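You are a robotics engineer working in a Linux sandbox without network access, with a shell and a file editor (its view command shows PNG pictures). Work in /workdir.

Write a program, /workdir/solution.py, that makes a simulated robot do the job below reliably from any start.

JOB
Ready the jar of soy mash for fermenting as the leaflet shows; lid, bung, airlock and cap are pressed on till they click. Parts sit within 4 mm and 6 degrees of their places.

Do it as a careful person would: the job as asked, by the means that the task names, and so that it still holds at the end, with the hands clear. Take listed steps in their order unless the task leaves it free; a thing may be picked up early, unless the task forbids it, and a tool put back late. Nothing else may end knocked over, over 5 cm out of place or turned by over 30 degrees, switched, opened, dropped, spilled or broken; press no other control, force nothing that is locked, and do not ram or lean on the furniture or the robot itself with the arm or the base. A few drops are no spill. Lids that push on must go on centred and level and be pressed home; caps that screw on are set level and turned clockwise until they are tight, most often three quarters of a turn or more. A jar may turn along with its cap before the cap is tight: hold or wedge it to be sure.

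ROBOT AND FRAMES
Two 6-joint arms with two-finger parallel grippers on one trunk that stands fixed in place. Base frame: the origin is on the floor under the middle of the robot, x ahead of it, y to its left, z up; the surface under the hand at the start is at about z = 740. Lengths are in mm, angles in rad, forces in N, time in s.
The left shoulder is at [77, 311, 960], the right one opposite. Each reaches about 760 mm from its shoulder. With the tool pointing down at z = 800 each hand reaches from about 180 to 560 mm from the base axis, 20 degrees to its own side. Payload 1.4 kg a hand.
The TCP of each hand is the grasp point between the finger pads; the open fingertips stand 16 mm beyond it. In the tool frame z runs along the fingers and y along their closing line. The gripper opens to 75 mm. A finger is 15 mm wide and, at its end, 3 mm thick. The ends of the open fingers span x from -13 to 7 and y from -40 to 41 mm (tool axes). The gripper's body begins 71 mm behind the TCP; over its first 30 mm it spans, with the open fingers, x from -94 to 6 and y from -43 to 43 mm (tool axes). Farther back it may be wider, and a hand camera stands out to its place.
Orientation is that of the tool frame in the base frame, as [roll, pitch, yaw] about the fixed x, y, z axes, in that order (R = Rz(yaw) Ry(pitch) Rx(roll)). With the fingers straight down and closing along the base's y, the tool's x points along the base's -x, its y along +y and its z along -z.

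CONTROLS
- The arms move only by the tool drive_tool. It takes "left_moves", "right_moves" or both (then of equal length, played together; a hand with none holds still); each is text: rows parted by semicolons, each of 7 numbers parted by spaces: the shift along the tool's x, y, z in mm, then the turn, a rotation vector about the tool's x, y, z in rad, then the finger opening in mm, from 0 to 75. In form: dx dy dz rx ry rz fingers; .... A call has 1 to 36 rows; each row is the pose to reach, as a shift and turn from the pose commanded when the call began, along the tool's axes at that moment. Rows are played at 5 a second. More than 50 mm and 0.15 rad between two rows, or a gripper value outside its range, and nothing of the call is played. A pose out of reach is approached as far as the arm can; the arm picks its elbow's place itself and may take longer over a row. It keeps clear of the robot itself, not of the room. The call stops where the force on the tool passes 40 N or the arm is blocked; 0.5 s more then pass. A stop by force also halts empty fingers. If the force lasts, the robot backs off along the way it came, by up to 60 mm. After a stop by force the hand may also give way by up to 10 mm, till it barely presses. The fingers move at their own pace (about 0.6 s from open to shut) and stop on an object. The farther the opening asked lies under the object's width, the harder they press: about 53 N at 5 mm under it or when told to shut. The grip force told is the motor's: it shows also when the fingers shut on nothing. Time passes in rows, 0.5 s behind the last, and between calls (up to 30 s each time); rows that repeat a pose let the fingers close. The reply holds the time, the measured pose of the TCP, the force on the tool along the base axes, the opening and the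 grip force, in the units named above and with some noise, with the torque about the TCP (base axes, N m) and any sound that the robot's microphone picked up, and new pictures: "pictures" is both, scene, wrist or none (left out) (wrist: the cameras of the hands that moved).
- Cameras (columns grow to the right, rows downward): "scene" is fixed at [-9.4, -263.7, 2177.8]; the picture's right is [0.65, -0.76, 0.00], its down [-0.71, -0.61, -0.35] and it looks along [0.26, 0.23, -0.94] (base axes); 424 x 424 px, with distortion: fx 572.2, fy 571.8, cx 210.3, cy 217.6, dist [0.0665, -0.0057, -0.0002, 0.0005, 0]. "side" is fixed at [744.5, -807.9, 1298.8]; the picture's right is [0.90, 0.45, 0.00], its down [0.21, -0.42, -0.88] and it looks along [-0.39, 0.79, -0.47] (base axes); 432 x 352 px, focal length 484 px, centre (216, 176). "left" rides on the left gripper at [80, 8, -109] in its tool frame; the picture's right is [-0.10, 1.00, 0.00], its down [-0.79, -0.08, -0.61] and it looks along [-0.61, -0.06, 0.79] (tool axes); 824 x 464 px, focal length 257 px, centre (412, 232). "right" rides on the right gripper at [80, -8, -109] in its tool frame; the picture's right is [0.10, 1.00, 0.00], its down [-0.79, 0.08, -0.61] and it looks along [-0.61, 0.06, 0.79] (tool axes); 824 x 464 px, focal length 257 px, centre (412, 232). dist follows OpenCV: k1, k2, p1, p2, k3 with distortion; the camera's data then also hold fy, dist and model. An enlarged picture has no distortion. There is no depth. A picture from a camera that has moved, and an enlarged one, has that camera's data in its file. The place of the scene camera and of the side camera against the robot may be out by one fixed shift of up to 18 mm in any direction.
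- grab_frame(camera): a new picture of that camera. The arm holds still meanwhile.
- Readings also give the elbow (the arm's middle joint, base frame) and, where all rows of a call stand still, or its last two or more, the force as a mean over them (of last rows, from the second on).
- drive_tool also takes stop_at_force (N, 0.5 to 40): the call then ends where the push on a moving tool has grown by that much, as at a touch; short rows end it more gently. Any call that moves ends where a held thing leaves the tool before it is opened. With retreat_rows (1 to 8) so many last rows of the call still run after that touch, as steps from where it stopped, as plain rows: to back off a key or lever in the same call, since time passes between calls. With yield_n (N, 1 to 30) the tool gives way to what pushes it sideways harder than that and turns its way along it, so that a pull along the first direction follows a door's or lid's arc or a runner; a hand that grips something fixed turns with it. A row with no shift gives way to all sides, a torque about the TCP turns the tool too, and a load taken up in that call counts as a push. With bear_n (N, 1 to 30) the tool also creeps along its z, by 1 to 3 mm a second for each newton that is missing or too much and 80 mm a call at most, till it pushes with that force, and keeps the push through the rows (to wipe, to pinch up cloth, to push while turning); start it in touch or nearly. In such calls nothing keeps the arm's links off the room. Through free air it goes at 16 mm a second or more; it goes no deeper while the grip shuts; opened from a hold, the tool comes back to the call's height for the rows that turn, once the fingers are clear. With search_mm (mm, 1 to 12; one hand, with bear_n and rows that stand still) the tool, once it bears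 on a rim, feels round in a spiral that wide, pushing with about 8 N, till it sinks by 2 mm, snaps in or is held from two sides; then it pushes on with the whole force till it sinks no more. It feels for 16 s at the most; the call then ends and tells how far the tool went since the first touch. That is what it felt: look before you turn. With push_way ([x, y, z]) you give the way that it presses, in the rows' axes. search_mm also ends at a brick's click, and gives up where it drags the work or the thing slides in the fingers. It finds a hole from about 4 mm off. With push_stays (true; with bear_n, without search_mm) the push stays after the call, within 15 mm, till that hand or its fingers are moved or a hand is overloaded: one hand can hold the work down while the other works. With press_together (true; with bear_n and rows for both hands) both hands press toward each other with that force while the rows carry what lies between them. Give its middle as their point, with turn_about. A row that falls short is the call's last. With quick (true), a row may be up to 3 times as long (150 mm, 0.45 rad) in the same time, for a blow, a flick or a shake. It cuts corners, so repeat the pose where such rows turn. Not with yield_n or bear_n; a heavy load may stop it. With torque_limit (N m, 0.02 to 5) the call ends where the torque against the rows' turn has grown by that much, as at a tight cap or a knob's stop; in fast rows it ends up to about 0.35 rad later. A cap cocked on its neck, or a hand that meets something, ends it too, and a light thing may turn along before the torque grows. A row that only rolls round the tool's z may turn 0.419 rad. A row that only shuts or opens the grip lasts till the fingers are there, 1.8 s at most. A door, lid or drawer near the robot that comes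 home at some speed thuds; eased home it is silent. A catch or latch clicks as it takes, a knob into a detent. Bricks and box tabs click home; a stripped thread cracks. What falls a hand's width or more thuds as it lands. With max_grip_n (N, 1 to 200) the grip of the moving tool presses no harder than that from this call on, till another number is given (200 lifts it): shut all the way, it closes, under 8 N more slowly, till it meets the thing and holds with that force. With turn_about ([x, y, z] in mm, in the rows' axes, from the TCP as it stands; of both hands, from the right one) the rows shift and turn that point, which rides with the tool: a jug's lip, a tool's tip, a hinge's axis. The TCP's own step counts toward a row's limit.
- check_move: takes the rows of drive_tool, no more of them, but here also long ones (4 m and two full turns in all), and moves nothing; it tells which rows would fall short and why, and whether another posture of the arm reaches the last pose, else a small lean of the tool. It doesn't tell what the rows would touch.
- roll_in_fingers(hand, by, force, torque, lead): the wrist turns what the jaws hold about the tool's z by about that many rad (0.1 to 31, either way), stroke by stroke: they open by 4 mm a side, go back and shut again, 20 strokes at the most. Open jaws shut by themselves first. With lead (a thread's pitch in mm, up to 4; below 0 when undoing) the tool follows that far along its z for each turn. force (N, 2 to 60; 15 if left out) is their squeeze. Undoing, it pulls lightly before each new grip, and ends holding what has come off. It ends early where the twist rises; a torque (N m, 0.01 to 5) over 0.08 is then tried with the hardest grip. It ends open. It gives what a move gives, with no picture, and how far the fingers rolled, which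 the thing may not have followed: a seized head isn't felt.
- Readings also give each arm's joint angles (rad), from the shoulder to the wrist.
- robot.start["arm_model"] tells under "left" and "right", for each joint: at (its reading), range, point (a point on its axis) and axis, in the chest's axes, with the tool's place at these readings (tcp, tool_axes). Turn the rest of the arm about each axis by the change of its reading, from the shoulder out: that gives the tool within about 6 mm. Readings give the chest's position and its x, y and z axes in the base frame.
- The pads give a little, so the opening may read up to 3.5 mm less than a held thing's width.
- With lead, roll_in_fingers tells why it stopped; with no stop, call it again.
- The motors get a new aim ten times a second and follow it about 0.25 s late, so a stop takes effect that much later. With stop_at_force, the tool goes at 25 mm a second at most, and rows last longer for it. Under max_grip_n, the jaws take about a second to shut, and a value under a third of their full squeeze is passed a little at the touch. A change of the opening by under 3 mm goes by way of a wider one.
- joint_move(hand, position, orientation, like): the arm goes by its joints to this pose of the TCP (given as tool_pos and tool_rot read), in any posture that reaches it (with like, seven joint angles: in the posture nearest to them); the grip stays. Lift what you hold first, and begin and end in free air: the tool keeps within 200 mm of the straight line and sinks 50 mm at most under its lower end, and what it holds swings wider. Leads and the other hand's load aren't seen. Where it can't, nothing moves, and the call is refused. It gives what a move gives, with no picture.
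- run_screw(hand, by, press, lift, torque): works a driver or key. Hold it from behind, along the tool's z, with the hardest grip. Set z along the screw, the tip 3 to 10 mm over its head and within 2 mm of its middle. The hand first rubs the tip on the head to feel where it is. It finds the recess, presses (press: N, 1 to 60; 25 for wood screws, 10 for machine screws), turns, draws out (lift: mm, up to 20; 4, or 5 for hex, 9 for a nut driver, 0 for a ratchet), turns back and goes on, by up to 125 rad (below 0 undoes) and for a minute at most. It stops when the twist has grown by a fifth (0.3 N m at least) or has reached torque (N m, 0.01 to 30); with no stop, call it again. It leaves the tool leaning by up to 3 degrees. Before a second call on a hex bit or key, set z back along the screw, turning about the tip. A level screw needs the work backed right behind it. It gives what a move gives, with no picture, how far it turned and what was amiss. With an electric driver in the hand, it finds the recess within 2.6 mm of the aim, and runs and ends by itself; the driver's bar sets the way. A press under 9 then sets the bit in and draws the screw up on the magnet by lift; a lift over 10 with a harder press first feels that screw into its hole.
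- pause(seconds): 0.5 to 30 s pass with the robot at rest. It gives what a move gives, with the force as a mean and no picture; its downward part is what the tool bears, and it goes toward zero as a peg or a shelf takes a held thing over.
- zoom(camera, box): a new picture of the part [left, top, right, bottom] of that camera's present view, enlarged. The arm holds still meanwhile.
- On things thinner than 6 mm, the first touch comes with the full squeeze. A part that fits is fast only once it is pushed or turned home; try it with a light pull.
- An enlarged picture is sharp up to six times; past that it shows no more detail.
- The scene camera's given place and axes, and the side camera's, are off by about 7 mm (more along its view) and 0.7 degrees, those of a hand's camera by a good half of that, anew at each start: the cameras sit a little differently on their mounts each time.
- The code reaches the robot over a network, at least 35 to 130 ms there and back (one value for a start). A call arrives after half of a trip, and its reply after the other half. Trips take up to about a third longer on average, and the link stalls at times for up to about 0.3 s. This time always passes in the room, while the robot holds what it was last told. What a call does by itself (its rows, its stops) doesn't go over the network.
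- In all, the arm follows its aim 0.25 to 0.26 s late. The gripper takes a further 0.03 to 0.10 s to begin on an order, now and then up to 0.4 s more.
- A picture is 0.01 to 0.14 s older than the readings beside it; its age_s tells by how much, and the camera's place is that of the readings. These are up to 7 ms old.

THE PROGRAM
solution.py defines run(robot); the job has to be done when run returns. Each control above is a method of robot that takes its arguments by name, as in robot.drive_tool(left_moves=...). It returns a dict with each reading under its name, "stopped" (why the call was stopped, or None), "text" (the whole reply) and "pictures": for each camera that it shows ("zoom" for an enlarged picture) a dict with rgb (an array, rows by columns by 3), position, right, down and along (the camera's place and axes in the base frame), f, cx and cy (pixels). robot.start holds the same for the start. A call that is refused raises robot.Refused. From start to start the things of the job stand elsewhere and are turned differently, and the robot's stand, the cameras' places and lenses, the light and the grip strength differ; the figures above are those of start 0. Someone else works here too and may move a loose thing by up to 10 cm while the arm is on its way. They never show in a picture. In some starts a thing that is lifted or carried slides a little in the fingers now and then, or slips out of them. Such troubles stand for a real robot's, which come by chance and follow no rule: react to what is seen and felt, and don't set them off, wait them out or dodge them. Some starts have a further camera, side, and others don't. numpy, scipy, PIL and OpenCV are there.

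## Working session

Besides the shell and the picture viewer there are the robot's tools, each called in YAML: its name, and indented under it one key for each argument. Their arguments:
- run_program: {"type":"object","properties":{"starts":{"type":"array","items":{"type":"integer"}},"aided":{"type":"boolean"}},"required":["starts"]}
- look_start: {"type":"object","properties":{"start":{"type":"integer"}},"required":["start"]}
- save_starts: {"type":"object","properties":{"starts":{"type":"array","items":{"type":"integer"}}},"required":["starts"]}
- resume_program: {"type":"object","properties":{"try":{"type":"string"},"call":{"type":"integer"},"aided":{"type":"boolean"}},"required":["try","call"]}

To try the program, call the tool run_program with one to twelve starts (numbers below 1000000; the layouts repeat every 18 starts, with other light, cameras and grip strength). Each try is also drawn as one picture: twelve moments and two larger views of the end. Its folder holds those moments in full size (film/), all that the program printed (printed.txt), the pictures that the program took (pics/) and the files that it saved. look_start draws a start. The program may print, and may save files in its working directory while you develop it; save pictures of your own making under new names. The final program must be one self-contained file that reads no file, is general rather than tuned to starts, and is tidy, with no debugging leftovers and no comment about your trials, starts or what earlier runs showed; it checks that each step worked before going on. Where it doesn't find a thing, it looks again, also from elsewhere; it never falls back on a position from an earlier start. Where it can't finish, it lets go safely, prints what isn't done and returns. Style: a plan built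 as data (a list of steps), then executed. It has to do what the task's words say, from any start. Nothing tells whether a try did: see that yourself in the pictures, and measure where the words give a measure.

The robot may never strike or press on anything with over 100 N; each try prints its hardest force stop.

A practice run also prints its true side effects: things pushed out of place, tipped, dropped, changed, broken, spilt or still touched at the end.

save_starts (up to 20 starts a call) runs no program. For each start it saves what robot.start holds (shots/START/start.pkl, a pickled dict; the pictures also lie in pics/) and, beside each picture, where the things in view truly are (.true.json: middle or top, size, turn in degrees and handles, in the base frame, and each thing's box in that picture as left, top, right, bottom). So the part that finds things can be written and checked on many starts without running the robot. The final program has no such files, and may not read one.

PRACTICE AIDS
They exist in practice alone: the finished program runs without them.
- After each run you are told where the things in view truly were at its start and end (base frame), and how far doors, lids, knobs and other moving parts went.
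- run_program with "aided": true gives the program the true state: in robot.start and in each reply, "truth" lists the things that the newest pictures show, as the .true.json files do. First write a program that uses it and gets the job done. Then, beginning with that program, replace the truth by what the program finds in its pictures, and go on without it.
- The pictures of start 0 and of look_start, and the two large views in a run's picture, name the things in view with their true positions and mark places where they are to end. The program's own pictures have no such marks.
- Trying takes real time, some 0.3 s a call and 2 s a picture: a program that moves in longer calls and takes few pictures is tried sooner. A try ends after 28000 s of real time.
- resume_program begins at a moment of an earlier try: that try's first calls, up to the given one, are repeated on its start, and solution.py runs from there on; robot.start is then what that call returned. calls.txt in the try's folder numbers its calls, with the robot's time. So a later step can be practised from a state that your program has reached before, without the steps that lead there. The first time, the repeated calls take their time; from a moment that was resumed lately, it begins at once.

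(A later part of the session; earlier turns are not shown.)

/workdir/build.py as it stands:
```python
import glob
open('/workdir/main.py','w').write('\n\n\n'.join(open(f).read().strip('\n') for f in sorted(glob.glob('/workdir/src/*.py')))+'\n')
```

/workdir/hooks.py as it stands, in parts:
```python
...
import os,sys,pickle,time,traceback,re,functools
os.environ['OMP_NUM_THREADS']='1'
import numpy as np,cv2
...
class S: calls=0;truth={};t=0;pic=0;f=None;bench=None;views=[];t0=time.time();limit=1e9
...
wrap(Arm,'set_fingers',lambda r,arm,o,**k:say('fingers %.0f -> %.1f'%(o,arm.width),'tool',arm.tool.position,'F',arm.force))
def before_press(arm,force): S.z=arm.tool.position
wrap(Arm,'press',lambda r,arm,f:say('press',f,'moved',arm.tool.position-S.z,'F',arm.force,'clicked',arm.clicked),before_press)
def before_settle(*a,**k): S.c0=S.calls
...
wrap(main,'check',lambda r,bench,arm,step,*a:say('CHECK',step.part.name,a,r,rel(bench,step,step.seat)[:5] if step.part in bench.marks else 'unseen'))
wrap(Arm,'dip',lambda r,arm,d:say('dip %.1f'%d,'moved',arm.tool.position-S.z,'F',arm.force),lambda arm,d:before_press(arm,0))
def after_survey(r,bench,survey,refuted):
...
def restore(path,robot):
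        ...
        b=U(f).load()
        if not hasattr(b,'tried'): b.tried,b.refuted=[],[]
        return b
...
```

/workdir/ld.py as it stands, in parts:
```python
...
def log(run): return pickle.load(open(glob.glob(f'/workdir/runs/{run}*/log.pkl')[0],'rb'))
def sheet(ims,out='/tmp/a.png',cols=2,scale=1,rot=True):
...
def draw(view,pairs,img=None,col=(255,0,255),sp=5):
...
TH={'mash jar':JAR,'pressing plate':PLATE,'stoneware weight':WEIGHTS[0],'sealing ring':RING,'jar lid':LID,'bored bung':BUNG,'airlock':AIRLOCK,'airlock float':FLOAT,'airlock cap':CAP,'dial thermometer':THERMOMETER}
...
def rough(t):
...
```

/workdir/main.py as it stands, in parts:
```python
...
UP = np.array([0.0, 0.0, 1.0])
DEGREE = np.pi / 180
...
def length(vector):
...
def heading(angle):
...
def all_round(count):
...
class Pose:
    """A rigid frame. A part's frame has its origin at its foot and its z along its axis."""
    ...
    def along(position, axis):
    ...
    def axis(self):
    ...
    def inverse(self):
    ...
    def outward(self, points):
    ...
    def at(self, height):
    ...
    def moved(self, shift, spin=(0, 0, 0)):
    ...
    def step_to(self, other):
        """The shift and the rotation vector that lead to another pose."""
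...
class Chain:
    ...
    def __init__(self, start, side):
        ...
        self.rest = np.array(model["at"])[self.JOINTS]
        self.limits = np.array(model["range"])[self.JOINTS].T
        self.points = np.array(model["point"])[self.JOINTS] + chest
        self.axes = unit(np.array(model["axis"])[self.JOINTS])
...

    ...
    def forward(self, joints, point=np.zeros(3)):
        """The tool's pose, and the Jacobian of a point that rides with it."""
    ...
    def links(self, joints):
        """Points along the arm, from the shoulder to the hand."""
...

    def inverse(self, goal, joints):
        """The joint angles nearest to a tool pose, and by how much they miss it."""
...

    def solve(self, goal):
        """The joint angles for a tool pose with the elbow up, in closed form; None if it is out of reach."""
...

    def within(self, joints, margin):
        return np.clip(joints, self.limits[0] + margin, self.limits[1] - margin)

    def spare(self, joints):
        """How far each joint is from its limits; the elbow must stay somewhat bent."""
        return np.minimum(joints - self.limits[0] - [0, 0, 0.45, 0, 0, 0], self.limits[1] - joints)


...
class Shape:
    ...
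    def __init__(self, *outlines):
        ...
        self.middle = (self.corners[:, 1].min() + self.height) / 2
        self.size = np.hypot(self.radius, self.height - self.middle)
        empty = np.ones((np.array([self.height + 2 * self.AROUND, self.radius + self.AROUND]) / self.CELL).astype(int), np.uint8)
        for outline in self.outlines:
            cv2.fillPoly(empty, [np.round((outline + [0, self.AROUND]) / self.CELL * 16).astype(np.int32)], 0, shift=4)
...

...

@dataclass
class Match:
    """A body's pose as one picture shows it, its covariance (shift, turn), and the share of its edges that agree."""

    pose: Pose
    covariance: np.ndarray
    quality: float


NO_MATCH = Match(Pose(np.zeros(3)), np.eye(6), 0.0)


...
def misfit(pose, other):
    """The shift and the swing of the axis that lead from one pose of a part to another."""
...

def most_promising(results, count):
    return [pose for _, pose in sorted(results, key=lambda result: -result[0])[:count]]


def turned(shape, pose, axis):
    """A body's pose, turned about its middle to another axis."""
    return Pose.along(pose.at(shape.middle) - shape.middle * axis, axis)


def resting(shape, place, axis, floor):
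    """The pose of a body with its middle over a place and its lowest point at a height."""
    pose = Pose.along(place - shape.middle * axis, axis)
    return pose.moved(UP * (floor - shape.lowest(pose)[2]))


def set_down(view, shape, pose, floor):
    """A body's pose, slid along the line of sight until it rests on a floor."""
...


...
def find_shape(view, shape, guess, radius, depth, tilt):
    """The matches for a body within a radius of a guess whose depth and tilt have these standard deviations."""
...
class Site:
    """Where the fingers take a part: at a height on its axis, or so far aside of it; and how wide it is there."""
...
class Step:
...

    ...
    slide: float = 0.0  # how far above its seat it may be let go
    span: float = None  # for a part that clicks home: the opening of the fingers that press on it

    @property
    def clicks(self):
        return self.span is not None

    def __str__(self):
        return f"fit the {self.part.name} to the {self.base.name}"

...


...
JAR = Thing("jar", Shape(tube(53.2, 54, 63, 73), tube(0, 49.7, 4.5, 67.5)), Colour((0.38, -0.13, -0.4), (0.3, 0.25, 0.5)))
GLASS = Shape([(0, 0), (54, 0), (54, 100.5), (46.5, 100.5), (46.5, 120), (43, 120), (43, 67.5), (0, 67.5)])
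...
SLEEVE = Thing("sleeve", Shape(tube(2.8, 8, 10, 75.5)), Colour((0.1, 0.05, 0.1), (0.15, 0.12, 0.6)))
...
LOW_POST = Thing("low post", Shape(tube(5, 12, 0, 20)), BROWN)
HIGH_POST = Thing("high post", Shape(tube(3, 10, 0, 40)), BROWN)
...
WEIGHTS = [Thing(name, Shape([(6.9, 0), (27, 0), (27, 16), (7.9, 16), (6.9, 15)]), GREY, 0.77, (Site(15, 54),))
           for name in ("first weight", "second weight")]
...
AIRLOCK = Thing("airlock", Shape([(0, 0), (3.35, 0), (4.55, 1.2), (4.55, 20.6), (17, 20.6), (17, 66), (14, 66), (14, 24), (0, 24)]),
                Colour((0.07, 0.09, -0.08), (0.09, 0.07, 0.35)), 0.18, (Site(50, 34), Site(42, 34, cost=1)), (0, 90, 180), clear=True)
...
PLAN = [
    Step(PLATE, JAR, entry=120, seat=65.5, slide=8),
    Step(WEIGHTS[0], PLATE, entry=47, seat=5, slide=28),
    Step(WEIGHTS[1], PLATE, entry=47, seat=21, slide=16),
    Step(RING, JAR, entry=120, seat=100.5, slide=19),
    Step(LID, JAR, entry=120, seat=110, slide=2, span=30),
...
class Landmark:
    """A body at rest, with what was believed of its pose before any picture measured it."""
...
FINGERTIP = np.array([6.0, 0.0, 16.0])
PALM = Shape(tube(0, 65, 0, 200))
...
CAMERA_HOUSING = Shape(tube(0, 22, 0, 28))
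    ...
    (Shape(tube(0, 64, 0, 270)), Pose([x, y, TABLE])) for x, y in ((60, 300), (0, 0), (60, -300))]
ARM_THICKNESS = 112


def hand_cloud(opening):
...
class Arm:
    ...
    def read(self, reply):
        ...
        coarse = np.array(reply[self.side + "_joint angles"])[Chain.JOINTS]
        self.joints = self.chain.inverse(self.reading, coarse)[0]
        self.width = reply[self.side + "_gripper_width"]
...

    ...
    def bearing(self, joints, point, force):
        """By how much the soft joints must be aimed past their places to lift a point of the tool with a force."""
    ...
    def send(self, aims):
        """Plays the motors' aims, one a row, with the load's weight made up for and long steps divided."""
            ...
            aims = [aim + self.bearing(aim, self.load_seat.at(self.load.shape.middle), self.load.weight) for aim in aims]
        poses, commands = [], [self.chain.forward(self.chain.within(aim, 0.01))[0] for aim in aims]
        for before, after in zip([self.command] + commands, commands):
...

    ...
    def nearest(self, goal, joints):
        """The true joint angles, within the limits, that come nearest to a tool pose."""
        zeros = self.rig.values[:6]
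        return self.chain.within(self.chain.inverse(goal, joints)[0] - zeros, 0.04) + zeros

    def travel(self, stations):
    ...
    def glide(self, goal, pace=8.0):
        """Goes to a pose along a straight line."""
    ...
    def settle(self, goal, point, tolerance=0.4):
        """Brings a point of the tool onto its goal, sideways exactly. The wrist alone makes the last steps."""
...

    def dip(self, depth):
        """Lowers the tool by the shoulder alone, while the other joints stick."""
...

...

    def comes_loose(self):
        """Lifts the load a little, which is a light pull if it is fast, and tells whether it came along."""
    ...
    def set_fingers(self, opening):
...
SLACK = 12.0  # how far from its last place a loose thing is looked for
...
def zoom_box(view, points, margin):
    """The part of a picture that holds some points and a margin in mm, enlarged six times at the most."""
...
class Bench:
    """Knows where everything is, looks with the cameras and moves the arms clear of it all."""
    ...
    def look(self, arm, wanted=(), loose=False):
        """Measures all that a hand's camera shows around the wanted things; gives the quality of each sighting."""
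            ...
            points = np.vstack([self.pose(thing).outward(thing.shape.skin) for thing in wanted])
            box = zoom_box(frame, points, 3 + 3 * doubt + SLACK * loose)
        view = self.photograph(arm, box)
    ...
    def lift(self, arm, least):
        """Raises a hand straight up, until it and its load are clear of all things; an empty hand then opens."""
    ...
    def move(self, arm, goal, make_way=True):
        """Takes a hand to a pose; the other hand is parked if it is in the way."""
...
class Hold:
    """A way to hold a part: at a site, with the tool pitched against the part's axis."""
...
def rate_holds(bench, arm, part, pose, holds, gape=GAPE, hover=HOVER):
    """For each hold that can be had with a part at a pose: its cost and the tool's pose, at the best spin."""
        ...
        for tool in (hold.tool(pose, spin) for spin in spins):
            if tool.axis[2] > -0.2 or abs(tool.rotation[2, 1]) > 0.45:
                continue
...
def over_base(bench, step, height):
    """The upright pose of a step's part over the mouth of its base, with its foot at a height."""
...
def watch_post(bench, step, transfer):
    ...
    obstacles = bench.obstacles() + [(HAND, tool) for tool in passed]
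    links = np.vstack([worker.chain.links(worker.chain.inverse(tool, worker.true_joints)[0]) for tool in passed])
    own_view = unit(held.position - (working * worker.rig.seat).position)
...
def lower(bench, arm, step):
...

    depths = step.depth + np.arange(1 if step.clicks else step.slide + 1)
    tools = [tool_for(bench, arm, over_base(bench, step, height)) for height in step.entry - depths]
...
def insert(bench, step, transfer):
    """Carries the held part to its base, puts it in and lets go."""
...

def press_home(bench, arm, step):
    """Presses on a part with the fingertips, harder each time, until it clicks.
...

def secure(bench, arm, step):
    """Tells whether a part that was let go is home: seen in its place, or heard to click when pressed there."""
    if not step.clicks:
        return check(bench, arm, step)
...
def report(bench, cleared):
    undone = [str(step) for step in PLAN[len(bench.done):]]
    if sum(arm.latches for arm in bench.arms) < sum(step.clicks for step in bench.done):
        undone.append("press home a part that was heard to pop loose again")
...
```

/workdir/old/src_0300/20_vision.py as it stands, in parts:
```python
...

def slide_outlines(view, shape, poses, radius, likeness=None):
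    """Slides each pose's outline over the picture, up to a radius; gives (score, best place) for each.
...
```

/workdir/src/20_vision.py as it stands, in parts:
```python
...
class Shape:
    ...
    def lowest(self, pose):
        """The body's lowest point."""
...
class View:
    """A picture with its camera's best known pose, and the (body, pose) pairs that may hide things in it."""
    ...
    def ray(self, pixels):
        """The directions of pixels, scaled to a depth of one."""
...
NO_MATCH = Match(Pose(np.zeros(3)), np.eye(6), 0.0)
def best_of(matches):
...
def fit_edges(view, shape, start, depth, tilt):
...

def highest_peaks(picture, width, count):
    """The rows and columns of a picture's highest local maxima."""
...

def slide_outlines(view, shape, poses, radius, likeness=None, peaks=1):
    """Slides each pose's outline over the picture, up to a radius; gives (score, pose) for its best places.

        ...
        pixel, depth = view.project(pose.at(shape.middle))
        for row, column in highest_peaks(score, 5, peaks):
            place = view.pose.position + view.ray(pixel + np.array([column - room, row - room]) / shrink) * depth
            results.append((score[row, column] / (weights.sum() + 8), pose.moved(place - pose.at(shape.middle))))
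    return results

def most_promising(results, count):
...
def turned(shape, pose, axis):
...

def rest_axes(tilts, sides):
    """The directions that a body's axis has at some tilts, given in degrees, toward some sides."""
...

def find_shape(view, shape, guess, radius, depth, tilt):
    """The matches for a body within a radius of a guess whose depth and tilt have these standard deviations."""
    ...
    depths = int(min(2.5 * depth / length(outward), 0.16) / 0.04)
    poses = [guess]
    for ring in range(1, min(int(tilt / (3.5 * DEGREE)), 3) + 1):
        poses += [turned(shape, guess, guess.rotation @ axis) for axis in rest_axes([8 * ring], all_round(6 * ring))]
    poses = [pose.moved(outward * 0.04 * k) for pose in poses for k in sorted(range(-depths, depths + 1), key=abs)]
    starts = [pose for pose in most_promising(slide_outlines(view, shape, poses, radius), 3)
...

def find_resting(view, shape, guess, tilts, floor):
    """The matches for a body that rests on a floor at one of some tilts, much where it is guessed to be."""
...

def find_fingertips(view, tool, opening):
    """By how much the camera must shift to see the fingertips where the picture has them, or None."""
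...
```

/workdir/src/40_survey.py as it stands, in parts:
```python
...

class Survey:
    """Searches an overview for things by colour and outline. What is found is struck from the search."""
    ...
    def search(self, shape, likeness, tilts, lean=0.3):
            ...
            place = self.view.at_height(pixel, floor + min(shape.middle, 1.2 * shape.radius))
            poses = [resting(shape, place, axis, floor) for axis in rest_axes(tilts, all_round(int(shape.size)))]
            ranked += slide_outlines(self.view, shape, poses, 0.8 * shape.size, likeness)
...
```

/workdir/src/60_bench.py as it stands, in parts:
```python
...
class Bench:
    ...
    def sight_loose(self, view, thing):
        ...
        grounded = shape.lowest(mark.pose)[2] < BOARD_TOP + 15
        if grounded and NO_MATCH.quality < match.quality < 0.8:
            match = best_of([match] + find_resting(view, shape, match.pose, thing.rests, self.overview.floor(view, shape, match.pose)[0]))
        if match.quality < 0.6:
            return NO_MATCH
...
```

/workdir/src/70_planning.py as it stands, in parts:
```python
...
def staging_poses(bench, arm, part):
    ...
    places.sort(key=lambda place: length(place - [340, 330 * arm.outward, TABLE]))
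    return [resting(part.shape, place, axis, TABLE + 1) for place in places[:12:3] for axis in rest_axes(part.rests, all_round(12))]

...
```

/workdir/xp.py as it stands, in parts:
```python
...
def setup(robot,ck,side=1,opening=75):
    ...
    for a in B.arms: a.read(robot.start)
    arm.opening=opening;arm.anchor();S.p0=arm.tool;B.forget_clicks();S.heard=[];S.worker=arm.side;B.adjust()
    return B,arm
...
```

View /tmp/a.png

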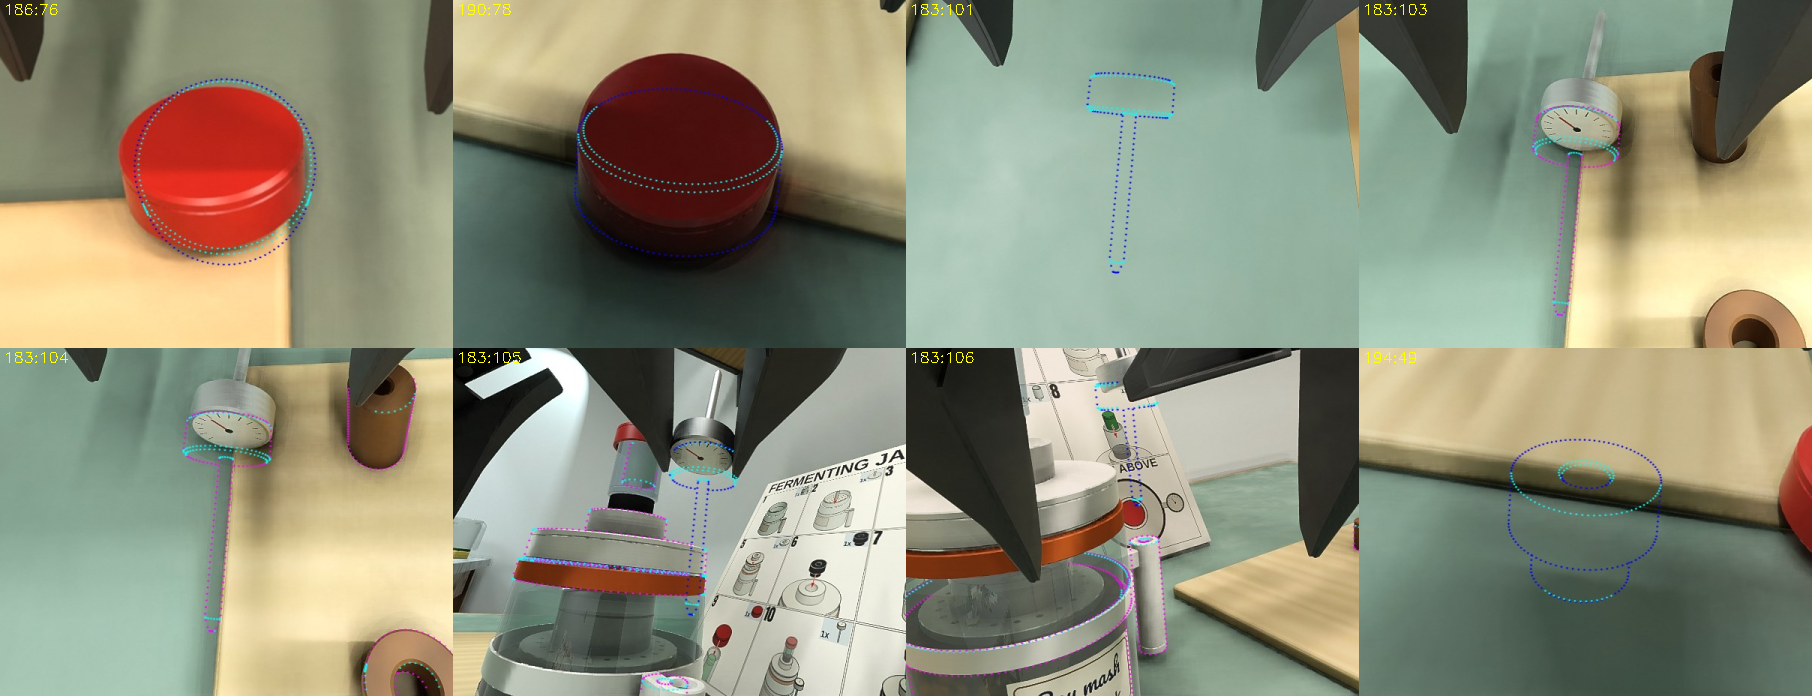

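```bash
cd /workdir; python3 - <<'E'
import re
def sub(f,a,b):
    s=open(f).read();assert s.count(a)==1,(f,a,s.count(a));open(f,'w').write(s.replace(a,b))
f='src/20_vision.py'
s=open(f).read()
a=s.index('def rest_axes');b=s.index('def find_shape')
s=s[:a]+'''def tilted_axes(tilts, count):
    """Directions all round at some tilts, given in degrees; so many if they are level, else as far apart."""
    return [heading(side) * np.sin(tilt) + UP * np.cos(tilt)
            for tilt in np.multiply(tilts, DEGREE) for side in all_round(max(round(count * np.sin(tilt)), 1))]


'''+s[b:]
a=s.index('def find_resting');b=s.index('def find_fingertips')
s=s[:a]+'''def find_resting(view, shape, place, tilts, floor):
    """The matches for a body that lies near a place, turned any way, at one of some tilts or leaning on something."""
    axes, results = tilted_axes([*tilts, *[12, 24] * (0 in tilts)], 2 * shape.size), []
    for offset in 0, *24 * heading(all_round(6)):
        results += slide_outlines(view, shape, [resting(shape, place + offset, axis, floor) for axis in axes], 14)
    return [fit_edges(view, shape, pose, 8, 0.1) for pose in most_promising(results, 12)]


'''+s[b:]
s=s.replace('''    poses = [guess]
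    for ring in range(1, min(int(tilt / (3.5 * DEGREE)), 3) + 1):
        poses += [turned(shape, guess, guess.rotation @ axis) for axis in rest_axes([8 * ring], all_round(6 * ring))]
''','''    leans = [0, 8, 16, 24][:1 + int(tilt / (3.5 * DEGREE))]
    poses = [turned(shape, guess, guess.rotation @ axis) for axis in tilted_axes(leans, 43)]
''')
s=s.replace('radius, likeness=None, peaks=1):','radius, likeness=None):').replace('gives (score, pose) for its best places.','gives (score, pose) for its best place.')
s=s.replace('''        for row, column in highest_peaks(score, 5, peaks):
            place = view.pose.position + view.ray(pixel + np.array([column - room, row - room]) / shrink) * depth
            results.append((score[row, column] / (weights.sum() + 8), pose.moved(place - pose.at(shape.middle))))
''','''        _, best, _, cell = cv2.minMaxLoc(score)
        place = view.pose.position + view.ray(pixel + (np.array(cell) - room) / shrink) * depth
        results.append((best / (weights.sum() + 8), pose.moved(place - pose.at(shape.middle))))
''')
a=s.index('def highest_peaks');b=s.index('def slide_outlines');hp=s[a:b];s=s[:a]+s[b:]
open(f,'w').write(s)
sub('src/40_survey.py','class Survey:',hp+'class Survey:')
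sub('src/40_survey.py','rest_axes(tilts, all_round(int(shape.size)))','tilted_axes(tilts, shape.size)')
sub('src/70_planning.py','rest_axes(part.rests, all_round(12))','tilted_axes(part.rests, 12)')
sub('src/60_bench.py','''        if grounded and NO_MATCH.quality < match.quality < 0.8:
            match = best_of([match] + find_resting(view, shape, match.pose, thing.rests, self.overview.floor(view, shape, match.pose)[0]))
''','''        if grounded and match.quality < 0.8:
            floor = self.overview.floor(view, shape, mark.pose)[0]
            match = best_of([match] + find_resting(view, shape, mark.pose.at(shape.middle), thing.rests, floor))
''')
E
python3 build.py; cat > t24.py <<'E'
# global close-up search on recorded pick looks
from ld import *
BY={t.name:t for t in [*TH.values(),*WEIGHTS,SLEEVE,LOW_POST,HIGH_POST]}
def load(run,n):
    L=pickle.load(open(glob.glob(f'runs/{run}/L{n:03d}.pkl')[0],'rb'));p=L[0]['pic']
    v=View.__new__(View);v.rgb=cv2.imdecode(p['rgb'],1);v.size=np.array(v.rgb.shape[1::-1]);v.focal=p['f'];v.centre=p['c'];v.pose=L[0]['pose']
    e=L[1];t=BY.get(e['name'] or 'first weight');v.screens=[(b if isinstance(b,Fingers) else {'PALM':PALM,'CAM':CAMERA_HOUSING,'GLASS':GLASS}.get(b) or BY[b].shape,q) for b,q in e['screens']]
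    return v,t,e
if __name__=='__main__':
  ims=[]
  for a in sys.argv[1:]:
    run,idx=a.split(':')
    for n in map(int,idx.split(',')):
        v,t,e=load(run,n);t0=time.time();M=find_resting(v,t.shape,e['guess'].at(t.shape.middle),t.rests,745);m=best_of(M)
        print(run,n,t.name,'old %.2f'%e['match'].quality,'new',np.array([k.quality for k in M]),'tilt %.0f low %.0f'%(m.pose.tilt/DEGREE,t.shape.lowest(m.pose)[2]),'%.1fs'%(time.time()-t0))
        ims.append(draw(v,[(t.shape,m.pose)],sp=7)[:,110:714])
  sheet(ims,cols=4,scale=0.7)
E
python3 t24.py 037_start186:76 037_start190:78 037_start183:101,103,104 037_start194:49 037_start181:60,83
```

```text
037_start186 76 cap old 0.00 new [0.86 0.66 0.85 0.64 0.29 0.28 0.63 0.52 0.3  0.26 0.33 0.28] tilt 22 low 740 16.0s
037_start190 78 cap old 0.00 new [0.62 0.62 0.79 0.79 0.79 0.41 0.52 0.52 0.53 0.35 0.42 0.58] tilt 24 low 738 14.8s
037_start183 101 thermometer old 0.00 new [0.05 0.05 0.04 0.05 0.04 0.05 0.04 0.04 0.04 0.04 0.04 0.04] tilt 90 low 743 22.3s
037_start183 103 thermometer old 0.66 new [0.66 0.43 0.64 0.66 0.56 0.62 0.47 0.61 0.64 0.51 0.48 0.66] tilt 72 low 745 22.7s
037_start183 104 thermometer old 0.63 new [0.49 0.49 0.56 0.62 0.5  0.59 0.5  0.44 0.34 0.57 0.44 0.5 ] tilt 78 low 740 26.0s
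037_start194 49 bung old 0.00 new [0.43 0.43 0.38 0.28 0.34 0.29 0.27 0.23 0.2  0.22 0.28 0.28] tilt 31 low 740 12.2s
037_start181 60 airlock old 0.00 new [0.74 0.74 0.74 0.74 0.44 0.74 0.74 0.74 0.74 0.39 0.41 0.34] tilt 89 low 750 16.1s
037_start181 83 cap old 0.73 new [0.74 0.41 0.37 0.37 0.37 0.37 0.35 0.33 0.58 0.37 0.25 0.56] tilt 0 low 738 17.1s
```

View /tmp/a.png

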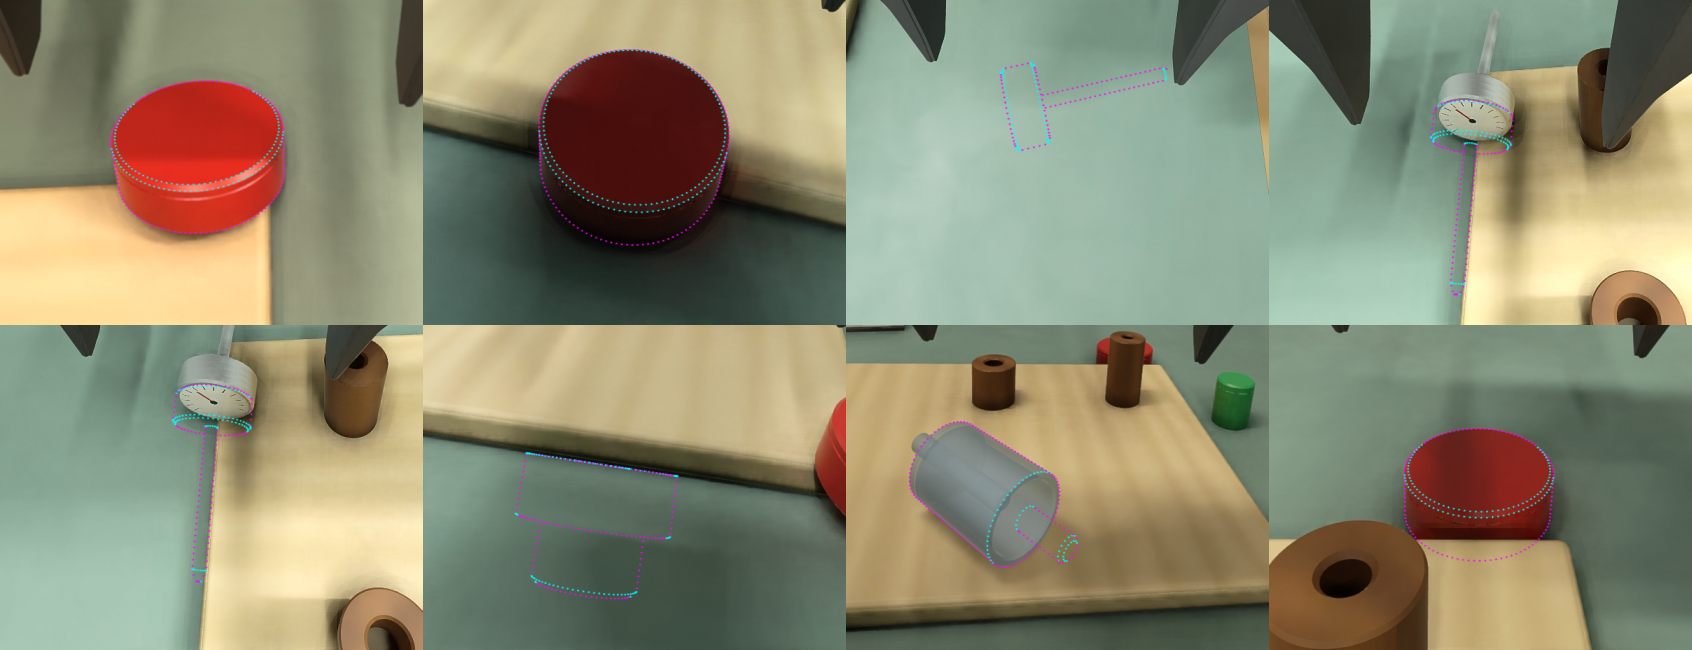

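```bash
cd /workdir; cat > ed.py <<'E'
def sub(f,a,b):
    import glob
    f=glob.glob('/workdir/src/'+f+'*')[0]
    s=open(f).read();assert s.count(a)==1,(f,a,s.count(a));open(f,'w').write(s.replace(a,b))
def between(f,a,b,new):
    import glob
    f=glob.glob('/workdir/src/'+f+'*')[0]
    s=open(f).read();i=s.index(a);j=s.index(b,i) if b else len(s);open(f,'w').write(s[:i]+new+s[j:])
E
python3 - <<'E'
from ed import *
sub('20','''        self.size = np.hypot(self.radius, self.height - self.middle)
''','''        self.size = np.hypot(self.radius, self.height - self.middle)
        self.bulk = self.corners[self.corners[:, 0] > 0.9 * self.radius, 1].mean()  # the height at which it is widest
''')
between('20','def most_promising','def turned','''def most_promising(results, count):
    """The poses with the highest scores, leaving out those that are much like a better one."""
    poses = []
    for _, pose in sorted(results, key=lambda result: -result[0]):
        if len(poses) < count and all(length(misfit(pose, better) * np.repeat([1, 25], 3)) > 3 for better in poses):
            poses.append(pose)
    return poses


''')
between('20','def resting','def set_down','''def resting(shape, place, axis, floor):
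    """The pose of a body with its bulk over a place and its lowest point at a height."""
    pose = Pose.along(place - shape.bulk * axis, axis)
    return pose.moved(UP * (floor - shape.lowest(pose)[2]))


''')
between('20','    axes, results = tilted_axes','def find_fingertips','''    axes = tilted_axes([*tilts, *[12, 24] * (0 in tilts)], 2 * shape.size)
    results = slide_outlines(view, shape, [resting(shape, place, axis, floor) for axis in axes], 25)
    place = set_down(view, shape, most_promising(results, 1)[0], floor).at(shape.bulk)
    results += slide_outlines(view, shape, [resting(shape, place, axis, floor) for axis in axes], 12)
    matches = [fit_edges(view, shape, pose, 8, 0.1) for pose in most_promising(results, 12)]
    best = best_of(matches).pose
    return matches + find_shape(view, shape, Pose.along(best.at(2 * shape.bulk), -best.axis), 6, 6, 0.1)


''')
sub('40','resting(shape, place, axis, floor) for axis in tilted_axes(tilts, shape.size)]','resting(shape, place, axis, floor) for axis in tilted_axes(tilts, shape.size)]')
sub('60','find_resting(view, shape, mark.pose.at(shape.middle)','find_resting(view, shape, mark.pose.at(shape.bulk)')
sub('60','box = zoom_box(frame, points, 3 + 3 * doubt + SLACK * loose)','''leeway = max(SLACK + 2 * abs(thing.shape.bulk - thing.shape.middle) for thing in wanted) if loose else 0
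            box = zoom_box(frame, points, 3 + 3 * doubt + leeway)''')
E
sed -i "s/e\['guess'\].at(t.shape.middle)/e['guess'].at(t.shape.bulk)/" t24.py; python3 build.py; python3 t24.py 037_start186:76 037_start190:78 037_start183:101,103,104 037_start194:49 037_start181:60,83; cat t16.py
```

```text
037_start186 76 cap old 0.00 new [0.85 0.85 0.66 0.61 0.28 0.28 0.67 0.36 0.32 0.3  0.29 0.31 0.21 0.58 0.57 0.41] tilt 22 low 740 10.1s
037_start190 78 cap old 0.00 new [0.62 0.62 0.79 0.48 0.79 0.45 0.45 0.42 0.79 0.42 0.49 0.41 0.17 0.33 0.33 0.34] tilt 24 low 738 10.3s
037_start183 101 thermometer old 0.00 new [0.05 0.04 0.05 0.05 0.04 0.05 0.06 0.05 0.05 0.05 0.04 0.04 0.03 0.03 0.04 0.04] tilt 88 low 744 10.7s
037_start183 103 thermometer old 0.66 new [0.89 0.89 0.89 0.89 0.48 0.57 0.57 0.59 0.48 0.56 0.63 0.56 0.54 0.57 0.58 0.56] tilt 91 low 748 11.1s
037_start183 104 thermometer old 0.63 new [0.9  0.9  0.9  0.9  0.58 0.9  0.44 0.54 0.52 0.9  0.49 0.47 0.48 0.49 0.49 0.49] tilt 91 low 749 10.0s
037_start194 49 bung old 0.00 new [0.31 0.24 0.27 0.22 0.26 0.19 0.19 0.19 0.19 0.19 0.17 0.17 0.3  0.38 0.18 0.2 ] tilt 152 low 722 8.0s
037_start181 60 airlock old 0.00 new [0.88 0.82 0.74 0.88 0.67 0.74 0.74 0.74 0.42 0.88 0.74 0.38 0.74 0.74 0.72] tilt 89 low 750 9.3s
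037_start181 83 cap old 0.73 new [0.74 0.41 0.39 0.35 0.34 0.34 0.36 0.42 0.58 0.4  0.37 0.33 0.26 0.45 0.25 0.26] tilt 0 low 738 8.5s
from t15 import *
SE=[67.5,72.5,88.5,100.5,110,130,132,162,188]
ims=[]
for p in sorted(glob.glob('runs/02[345]_*/S*.pkl')):
    v,d=load_view(p)
    s=Survey(v);s.find_boards()
    seats={JAR:0,**{st.part:h for st,h in zip(PLAN[:d['done']],SE)}}
    shape=Shape(*[o+[0,h] for t,h in seats.items() for o in t.shape.outlines if not t.clear])
    l=s.search(LID.shape,LID.colour.likeness(s.tints),[0])
    if d['done']<5 and l.quality>.8: s.strike(LID.shape,l.pose)
    lk=np.max([t.colour.likeness(s.tints) for t in seats if t.shape.radius>25],0)
    m=s.search(shape,lk,[0],.02)
    T=[rough(t).position for t in d['truth'] if t['name']=='mash jar']
    pos=v.at_height(v.project(m.pose.at(shape.middle))[0],740+shape.middle)
    lj=fit_edges(v,LID.shape,Pose(v.at_height(v.project(m.pose.at(73))[0],750)),30,.3)
    print(p[5:],d['done'],'lid q%.2f'%l.quality,'lid-on-jar q%.2f'%lj.quality,'jar q%.2f'%m.quality,pos[:2]-T[0][:2] if T else pos,'z%.0f'%m.pose.position[2])
    if d['done']: ims.append(crop(v,draw(v,[(shape,m.pose)]),m.pose.at(80),110,230))
sheet(ims,cols=8,rot=False)
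```

```bash
cd /workdir; cat > t25.py <<'E'
# full survey on saved first overviews, against truth
from ld import *
import main
st=log('020_start108')['start']
class Fake:
    Refused=KeyError;start=st
def survey(p):
    d=pickle.load(open(p,'rb'));B=Bench(Fake());B.scene.stated=d['pose']
    pic=dict(rgb=cv2.imdecode(d['rgb'],1),f=d['f'],cx=d['c'][0]+.5,cy=d['c'][1]+.5)
    main.take_overview=lambda r,c,rig,po=None:View(pic,rig);B.park=lambda:None;B.survey();return B,d
if __name__=='__main__':
  for p in sys.argv[1:]:
    B,d=survey(p);E={};Q={l:m for v,ss in B.calibration.sightings.items() for l,m,_ in ss}
    for n,t in TH.items():
        T=[x for x in d['truth'] if x['name']==n]
        if not T: continue
        if t not in B.marks: E[n]=None;continue
        c=lambda x:(rough(x).at(t.shape.height/2) if t is JAR else np.array(x['centre']));m=B.pose(t).at(t.shape.height/2)
        x=min(T,key=lambda x:length(c(x)-m));E[n]=(m-c(x),B.pose(t).tilt/DEGREE,x['tilt'])
    off=np.median([e[0] for e in E.values() if e],0)
    print(p[5:],[(n,e and ((e[0]-off).round().tolist(),round(e[1]),e[2])) for n,e in E.items() if not e or length((e[0]-off)[:2])>7 or abs(e[1]-e[2])>15],[t.name for t in (SLEEVE,LOW_POST,HIGH_POST) if t not in B.marks],flush=True)
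E
L=($(ls runs/0{25,34,36,37}_*/S001.pkl)); echo ${#L[@]}; (python3 t25.py ${L[@]:0:10} > /tmp/s1.txt 2>&1 &); (python3 t25.py ${L[@]:10} > /tmp/s2.txt 2>&1 &) ; sleep 5; python3 - <<'E'
from ed import *
# elbow kept bent in nearest(); active set
between('10','    def inverse(self, goal, joints):','    def solve','''    def inverse(self, goal, joints, low=-np.inf, high=np.inf):
        """The joint angles, between some bounds, that come nearest to a tool pose."""
        free = np.ones(6, bool)
        for _ in range(40):
            tool, jacobian = self.forward(joints)
            jacobian, miss = jacobian * self.WEIGHTS[:, None], tool.step_to(goal) * self.WEIGHTS
            pull = jacobian.T @ miss
            free = ((joints > low) | (pull > 0)) & ((joints < high) | (pull < 0))
            step = np.linalg.solve(jacobian.T @ jacobian * np.outer(free, free) + 30 * np.eye(6), pull * free)
            moved = np.clip(joints + step * min(1, 0.4 / max(abs(step).max(), 1e-9)), low, high)
            if abs(moved - joints).max() < 2e-5:
                break
            joints = moved
        return joints

''')
sub('10','        free = np.ones(6, bool)\n','')
between('10','    def within(self','','''    def spare(self, joints):
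        """How far each joint is from its limits."""
        return np.minimum(joints - self.low, self.high - joints)
''')
sub('10','''        self.limits = np.array(model["range"])[self.JOINTS].T
''','''        self.low, self.high = np.array(model["range"])[self.JOINTS].T
        self.low[2] += 0.45  # the force that is reckoned for a nearly straight arm would stop it
''')
sub('50','self.chain.inverse(self.reading, coarse)[0]','self.chain.inverse(self.reading, coarse)')
sub('50','self.chain.forward(self.chain.within(aim, 0.01))[0] for aim','self.chain.forward(aim.clip(self.chain.low + 0.01, self.chain.high - 0.01))[0] for aim')
sub('50','''        return self.chain.within(self.chain.inverse(goal, joints)[0] - zeros, 0.04) + zeros
''','''        return self.chain.inverse(goal, joints, self.chain.low + zeros + 0.04, self.chain.high + zeros - 0.04)
''')
sub('70','worker.chain.links(worker.chain.inverse(tool, worker.true_joints)[0])','worker.chain.links(worker.nearest(tool, worker.true_joints))')
E
grep -n "limits\|within" src/*.py
```

```text
20
src/10_geometry.py:198:        """How far each joint is from its limits."""
src/20_vision.py:325:    """The matches for a body within a radius of a guess whose depth and tilt have these standard deviations."""
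src/20_vision.py:359:        within, around = inside - cv2.erode(inside, disc), cv2.dilate(inside, disc) - inside
src/20_vision.py:360:        contrast = cv2.matchTemplate(shade, (around / around.sum() - within / within.sum()).astype(np.float32), cv2.TM_CCORR)
src/40_survey.py:155:        """Finds a body that rests within a lean of one of the tilts, given how likely each pixel belongs to it."""
src/50_arm.py:140:        """The true joint angles, within the limits, that come nearest to a tool pose."""
src/70_planning.py:40:    """One for the same tool pose, fading within some 40 mm and 20 degrees."""
```

```bash
cd /workdir; python3 - <<'E'
from ed import *
sub('25','''@dataclass
class Step:''','''@dataclass
class Press:
    """How a part is pressed till it clicks: the opening of the fingers, whether they lie level, and the forces to try."""

    span: float
    level: bool
    forces: tuple


@dataclass
class Step:''')
sub('25','''    span: float = None  # for a part that clicks home: the opening of the fingers that press on it

    @property
    def clicks(self):
        return self.span is not None

''','''    press: Press = None  # for a part that clicks home

''')
sub('25','span=30','press=Press(30, False, (11, 16, 20, 24))')
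sub('25','span=16','press=Press(16, False, (4, 7, 11, 16))')
sub('25','span=28','press=Press(28, True, (2.5, 4, 6, 9))')
sub('25','span=0','press=Press(0, True, (2.5, 4, 6, 9))')
sub('80','1 if step.clicks else','1 if step.press else')
sub('80','if not step.clicks:','if not step.press:')
sub('90','sum(step.clicks for step in bench.done)','sum(bool(step.press) for step in bench.done)')
sub('50','ARM_THICKNESS = 112\n','ARM_THICKNESS = 112\nSHOULDER, WRIST = 1, 3\n')
between('50','    def dip(self','    def comes_loose','''    def dip(self, depth, joint=SHOULDER):
        """Lowers the fingertips by one joint alone, while the others stick."""
        angle = depth / -self.chain.forward(self.true_joints, FINGERTIP)[1][2, joint] + self.FRICTION[joint]
        shares = np.linspace(0, 1, int(depth / 2) + 4)[1:]
        self.ways[joint] = 1
        self.send([self.joints + np.eye(6)[joint] * angle * share for share in shares])

    def press(self, force, joint):
        """Bears straight down with the fingertips, led by one joint, with a force that swells and fades."""
        push, slip = self.bearing(self.true_joints, FINGERTIP, -force), np.eye(6)[joint] * self.FRICTION[joint]
        swell = [self.joints + push * share + slip for share in np.linspace(0, 1.25, 11).clip(max=1)]
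        fade = [self.joints + push * share - slip for share in np.linspace(0.8, -0.2, 6).clip(0)]
        self.send(swell + fade + [self.joints])

''')
sub('70','tool.axis[2] > -0.2 or','tool.axis[2] > -0.03 or')
between('80','def press_home','def secure','''def level_hand(bench, arm, step):
    """Brings a hand over a part with its fingers level, so that its wrist alone can move them straight down."""
    hold = Hold(Site(step.part.shape.height + 20, step.press.span), 87 * DEGREE)
    for _, tool in rate_holds(bench, arm, step.part, over_base(bench, step, step.seat), [hold], hover=25).values():
        bench.move(arm, tool)
        bench.look(arm, [step.part, step.base])
        return WRIST
    return SHOULDER


def press_home(bench, arm, step):
    """Presses on a part with the fingertips, harder each time, until it clicks.

    A grip or a sideways push could pry the bung loose at the moment when a part above it snaps in.
    """
    joint = level_hand(bench, arm, step) if step.press.level else SHOULDER
    top = bench.pose(step.part).at(step.part.shape.height)
    over = arm.tool.moved(top + 3 * UP - arm.tool.outward(FINGERTIP))
    arm.set_fingers(step.press.span)
    arm.glide(over.moved(10 * UP))
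    arm.glide(over, 4)
    arm.settle(over, FINGERTIP, 0.8)
    arm.dip(arm.tool.outward(FINGERTIP)[2] - over_base(bench, step, step.seat).at(step.part.shape.height)[2], joint)
    for force in step.press.forces:
        if not bench.clicked:
            with contextlib.suppress(Setback):
                arm.press(force, joint)
    bench.lift(arm, 20)


''')
E
sed -i "s/def before_press(arm,force): S.z/def before_press(arm,*a): S.z/; s/wrap(Arm,'press',lambda r,arm,f:/wrap(Arm,'press',lambda r,arm,f,*a:/; s/wrap(Arm,'dip',lambda r,arm,d:/wrap(Arm,'dip',lambda r,arm,d,*a:/; s/lambda arm,d:before_press(arm,0))/before_press)/" hooks.py
sed -i "s/        if not hasattr(b,'tried'): b.tried,b.refuted=\[\],\[\]/        for a in b.arms: a.rig.chain=a.chain=Chain(start,a.side)\n        b.adjust()/" hooks.py; sed -i 's/;B.adjust()$//' xp.py
python3 build.py; cat > solution.py <<'E'
import sys,os
os.environ['OMP_NUM_THREADS']='1'
sys.path.insert(0,'/workdir')
from xp import *
def run(robot):
    B,arm=setup(robot,'037_start190/ck7.pkl')
    B.marks[AIRLOCK]=Landmark(B.pose(AIRLOCK).moved(UP),.5,1,.01);B.done.pop()
    main.press_home(B,arm,PLAN[6]);rep(arm,'end')
E
cat /tmp/s1.txt /tmp/s2.txt
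```

```text
025_start126/S001.pkl [] []
034_start152/S001.pkl [] []
```

resume_program:
  try: "037_start190"
  call: 288
  aided: true

```text
start 190: the program ran to its end; ended at 669 s after 12 calls; force stops 0; side effects: none; picture: runs/040_start190/film.png
truly, at the start (base frame, mm): mash jar middle [519.0, 40.0, 800.0], turned 64.0 degrees; pressing plate middle [611.0, 422.0, 769.0], turned 101.0 degrees; stoneware weight middle [423.0, 385.0, 758.0], turned -90.0 degrees; stoneware weight middle [423.0, 295.0, 758.0], turned -90.0 degrees; sealing ring middle [518.0, 215.0, 754.0], turned -90.0 degrees; airlock float middle [397.0, -361.0, 754.0], turned 150.0 degrees; dial thermometer middle [231.0, -136.0, 774.0], turned -81.0 degrees; jar lid middle [503.0, -126.0, 765.0], turned -87.0 degrees; bored bung middle [383.0, -116.0, 761.0], turned -173.0 degrees; airlock middle [461.0, -325.0, 783.0], turned -82.0 degrees; airlock cap middle [372.0, -287.0, 755.0], turned -20.0 degrees; weight board middle [483.0, 290.0, 745.0], turned -90.0 degrees; airlock board middle [469.0, -207.0, 765.0], turned -87.0 degrees
truly, at the end (base frame, mm): mash jar middle [519.0, 40.0, 800.0], turned 64.0 degrees; pressing plate middle [514.0, 27.0, 829.0], turned 57.0 degrees; stoneware weight middle [514.0, 26.0, 819.0], turned -109.0 degrees; sealing ring middle [512.0, 25.0, 844.0], turned -116.0 degrees; airlock float middle [397.0, -361.0, 754.0], turned 150.0 degrees; dial thermometer middle [231.0, -136.0, 774.0], turned -81.0 degrees; jar lid middle [512.0, 26.0, 865.0], turned -75.0 degrees; bored bung middle [512.0, 26.0, 881.0], turned -173.0 degrees; airlock middle [512.0, 26.0, 905.0], turned -39.0 degrees; airlock cap middle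 [372.0, -287.0, 755.0], turned -20.0 degrees; weight board middle [483.0, 290.0, 745.0], turned -90.0 degrees; jar leaflet middle [730.0, 73.0, 873.0], turned -91.0 degrees; airlock board middle [469.0, -207.0, 765.0], turned -87.0 degrees
end [-5.9, -6.4, -11.1, 27.4, -35.9, 0.1] F [0.4, 0.1, 1.2] w 74.8 ['snap, pop']
```

```bash
cd /workdir; cat runs/040*/trace.txt | cut -c1-160
```

```text
[299 650] look L067 r airlock q0.86 d[ 0.1  0.  -0.2]; bung q0.77 d[-0.1  0.2  0.1]
[299 650]        airlock vsTruth [12.4 -7.  -1.8] tilt 0.3/0.0
[299 650]        bung vsTruth [12.3 -6.7 -0.6] tilt 0.2/0.0
[300 653] fingers 28 -> 27.4 tool [515.1  15.2 953.6] F [-2.  -1.5  0.5]
[303 657] settle n=1 [ 0.4  0.3  0.4  0.2 -0.2  0.5]
[304 658] dip 3.3 moved [ 0.1 -0.4 -0.6] F [0.1 0.  0.1]
[305 662] press 2.5 moved [ 0.8 -0.4  0.1] F [1.3 1.2 0.6] clicked False
[306 667] CALL drive_tool None ['heard: snap, pop']
[306 667] press 4 moved [-0.2  0.  -0.4] F [-1.  -1.1  0.2] clicked True
[308 669] fingers 75 -> 74.8 tool [511.6   8.2 966.7] F [0.4 0.1 1.2]
```

```bash
cd /workdir; echo 0 > /tmp/counter; cat > solution.py <<'E'
import sys,os
os.environ['OMP_NUM_THREADS']='1'
sys.path.insert(0,'/workdir')
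from xp import *
def run(robot):
    k=int(open('/tmp/counter').read());open('/tmp/counter','w').write(str(k+1));rng=np.random.default_rng(k)
    B,arm=setup(robot,'037_start190/ck7.pkl')
    off=np.r_[rng.normal(0,1,2),0];print(k,off)
    top=B.pose(AIRLOCK).at(57)+off;over=arm.tool.moved(top+3*UP-arm.tool.outward(FINGERTIP))
    arm.set_fingers(0);arm.glide(over.moved(18*UP));arm.settle(over.moved(15*UP),FINGERTIP,1.5);arm.glide(over,4);arm.settle(over,FINGERTIP,0.6);S.p0=over
    arm.dip(arm.tool.outward(FINGERTIP)[2]-top[2]+1);rep(arm,'dip')
    for f in (2.5,4,6,9,12,16):
        arm.press(f,SHOULDER);p='pop' in str(S.heard);rep(arm,'press%g'%f)
        if p: break
E
```

```text
(no output)
```

resume_program:
  try: "037_start190"
  call: 288

```text
start 190: the program ran to its end; ended at 674 s after 14 calls; force stops 0; side effects: none; picture: runs/041_start190/film.png
truly, at the start (base frame, mm): mash jar middle [519.0, 40.0, 800.0], turned 64.0 degrees; pressing plate middle [611.0, 422.0, 769.0], turned 101.0 degrees; stoneware weight middle [423.0, 385.0, 758.0], turned -90.0 degrees; stoneware weight middle [423.0, 295.0, 758.0], turned -90.0 degrees; sealing ring middle [518.0, 215.0, 754.0], turned -90.0 degrees; airlock float middle [397.0, -361.0, 754.0], turned 150.0 degrees; dial thermometer middle [231.0, -136.0, 774.0], turned -81.0 degrees; jar lid middle [503.0, -126.0, 765.0], turned -87.0 degrees; bored bung middle [383.0, -116.0, 761.0], turned -173.0 degrees; airlock middle [461.0, -325.0, 783.0], turned -82.0 degrees; airlock cap middle [372.0, -287.0, 755.0], turned -20.0 degrees; weight board middle [483.0, 290.0, 745.0], turned -90.0 degrees; airlock board middle [469.0, -207.0, 765.0], turned -87.0 degrees
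truly, at the end (base frame, mm): mash jar middle [519.0, 40.0, 800.0], turned 64.0 degrees; pressing plate middle [514.0, 27.0, 829.0], turned 57.0 degrees; stoneware weight middle [514.0, 26.0, 819.0], turned -109.0 degrees; sealing ring middle [512.0, 25.0, 844.0], turned -116.0 degrees; airlock float middle [397.0, -361.0, 754.0], turned 150.0 degrees; dial thermometer middle [231.0, -136.0, 774.0], turned -81.0 degrees; jar lid middle [512.0, 26.0, 865.0], turned -75.0 degrees; bored bung middle [512.0, 26.0, 881.0], turned -173.0 degrees; airlock middle [512.0, 26.0, 905.0], turned -39.0 degrees; airlock cap middle [372.0, -287.0, 755.0], turned -20.0 degrees; weight board middle [483.0, 290.0, 745.0], turned -90.0 degrees; jar leaflet middle [730.0, 73.0, 873.0], turned -91.0 degrees; airlock board middle [469.0, -207.0, 765.0], turned -87.0 degrees
0 [ 0.1 -0.1  0. ]
dip [0.6, 0.3, -2.8, -0.3, 0.5, -0.0] F [-4.0, -3.6, -0.9] w 0.0 []
press2.5 [0.7, 0.1, -3.4, -0.3, 0.6, -0.0] F [-2.6, -0.5, -1.4] w 0.0 ['snap']
press4 [1.2, -0.2, -3.6, -0.2, 0.6, -0.0] F [0.2, 0.7, 0.8] w 0.0 []
press6 [0.7, 0.3, -3.5, -0.2, 0.6, 0.1] F [0.6, 0.7, 0.8] w 0.0 []
press9 [1.6, -0.1, -3.6, -0.3, 0.6, -0.0] F [-4.3, -3.0, -1.2] w 0.0 []
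press12 [1.5, 0.8, -3.6, -0.4, 0.7, 0.0] F [-2.0, -1.5, -1.0] w 0.0 []
press16 [1.5, -0.5, -3.2, -0.2, 0.6, -0.1] F [-2.7, -1.1, -1.0] w 0.0 []
```

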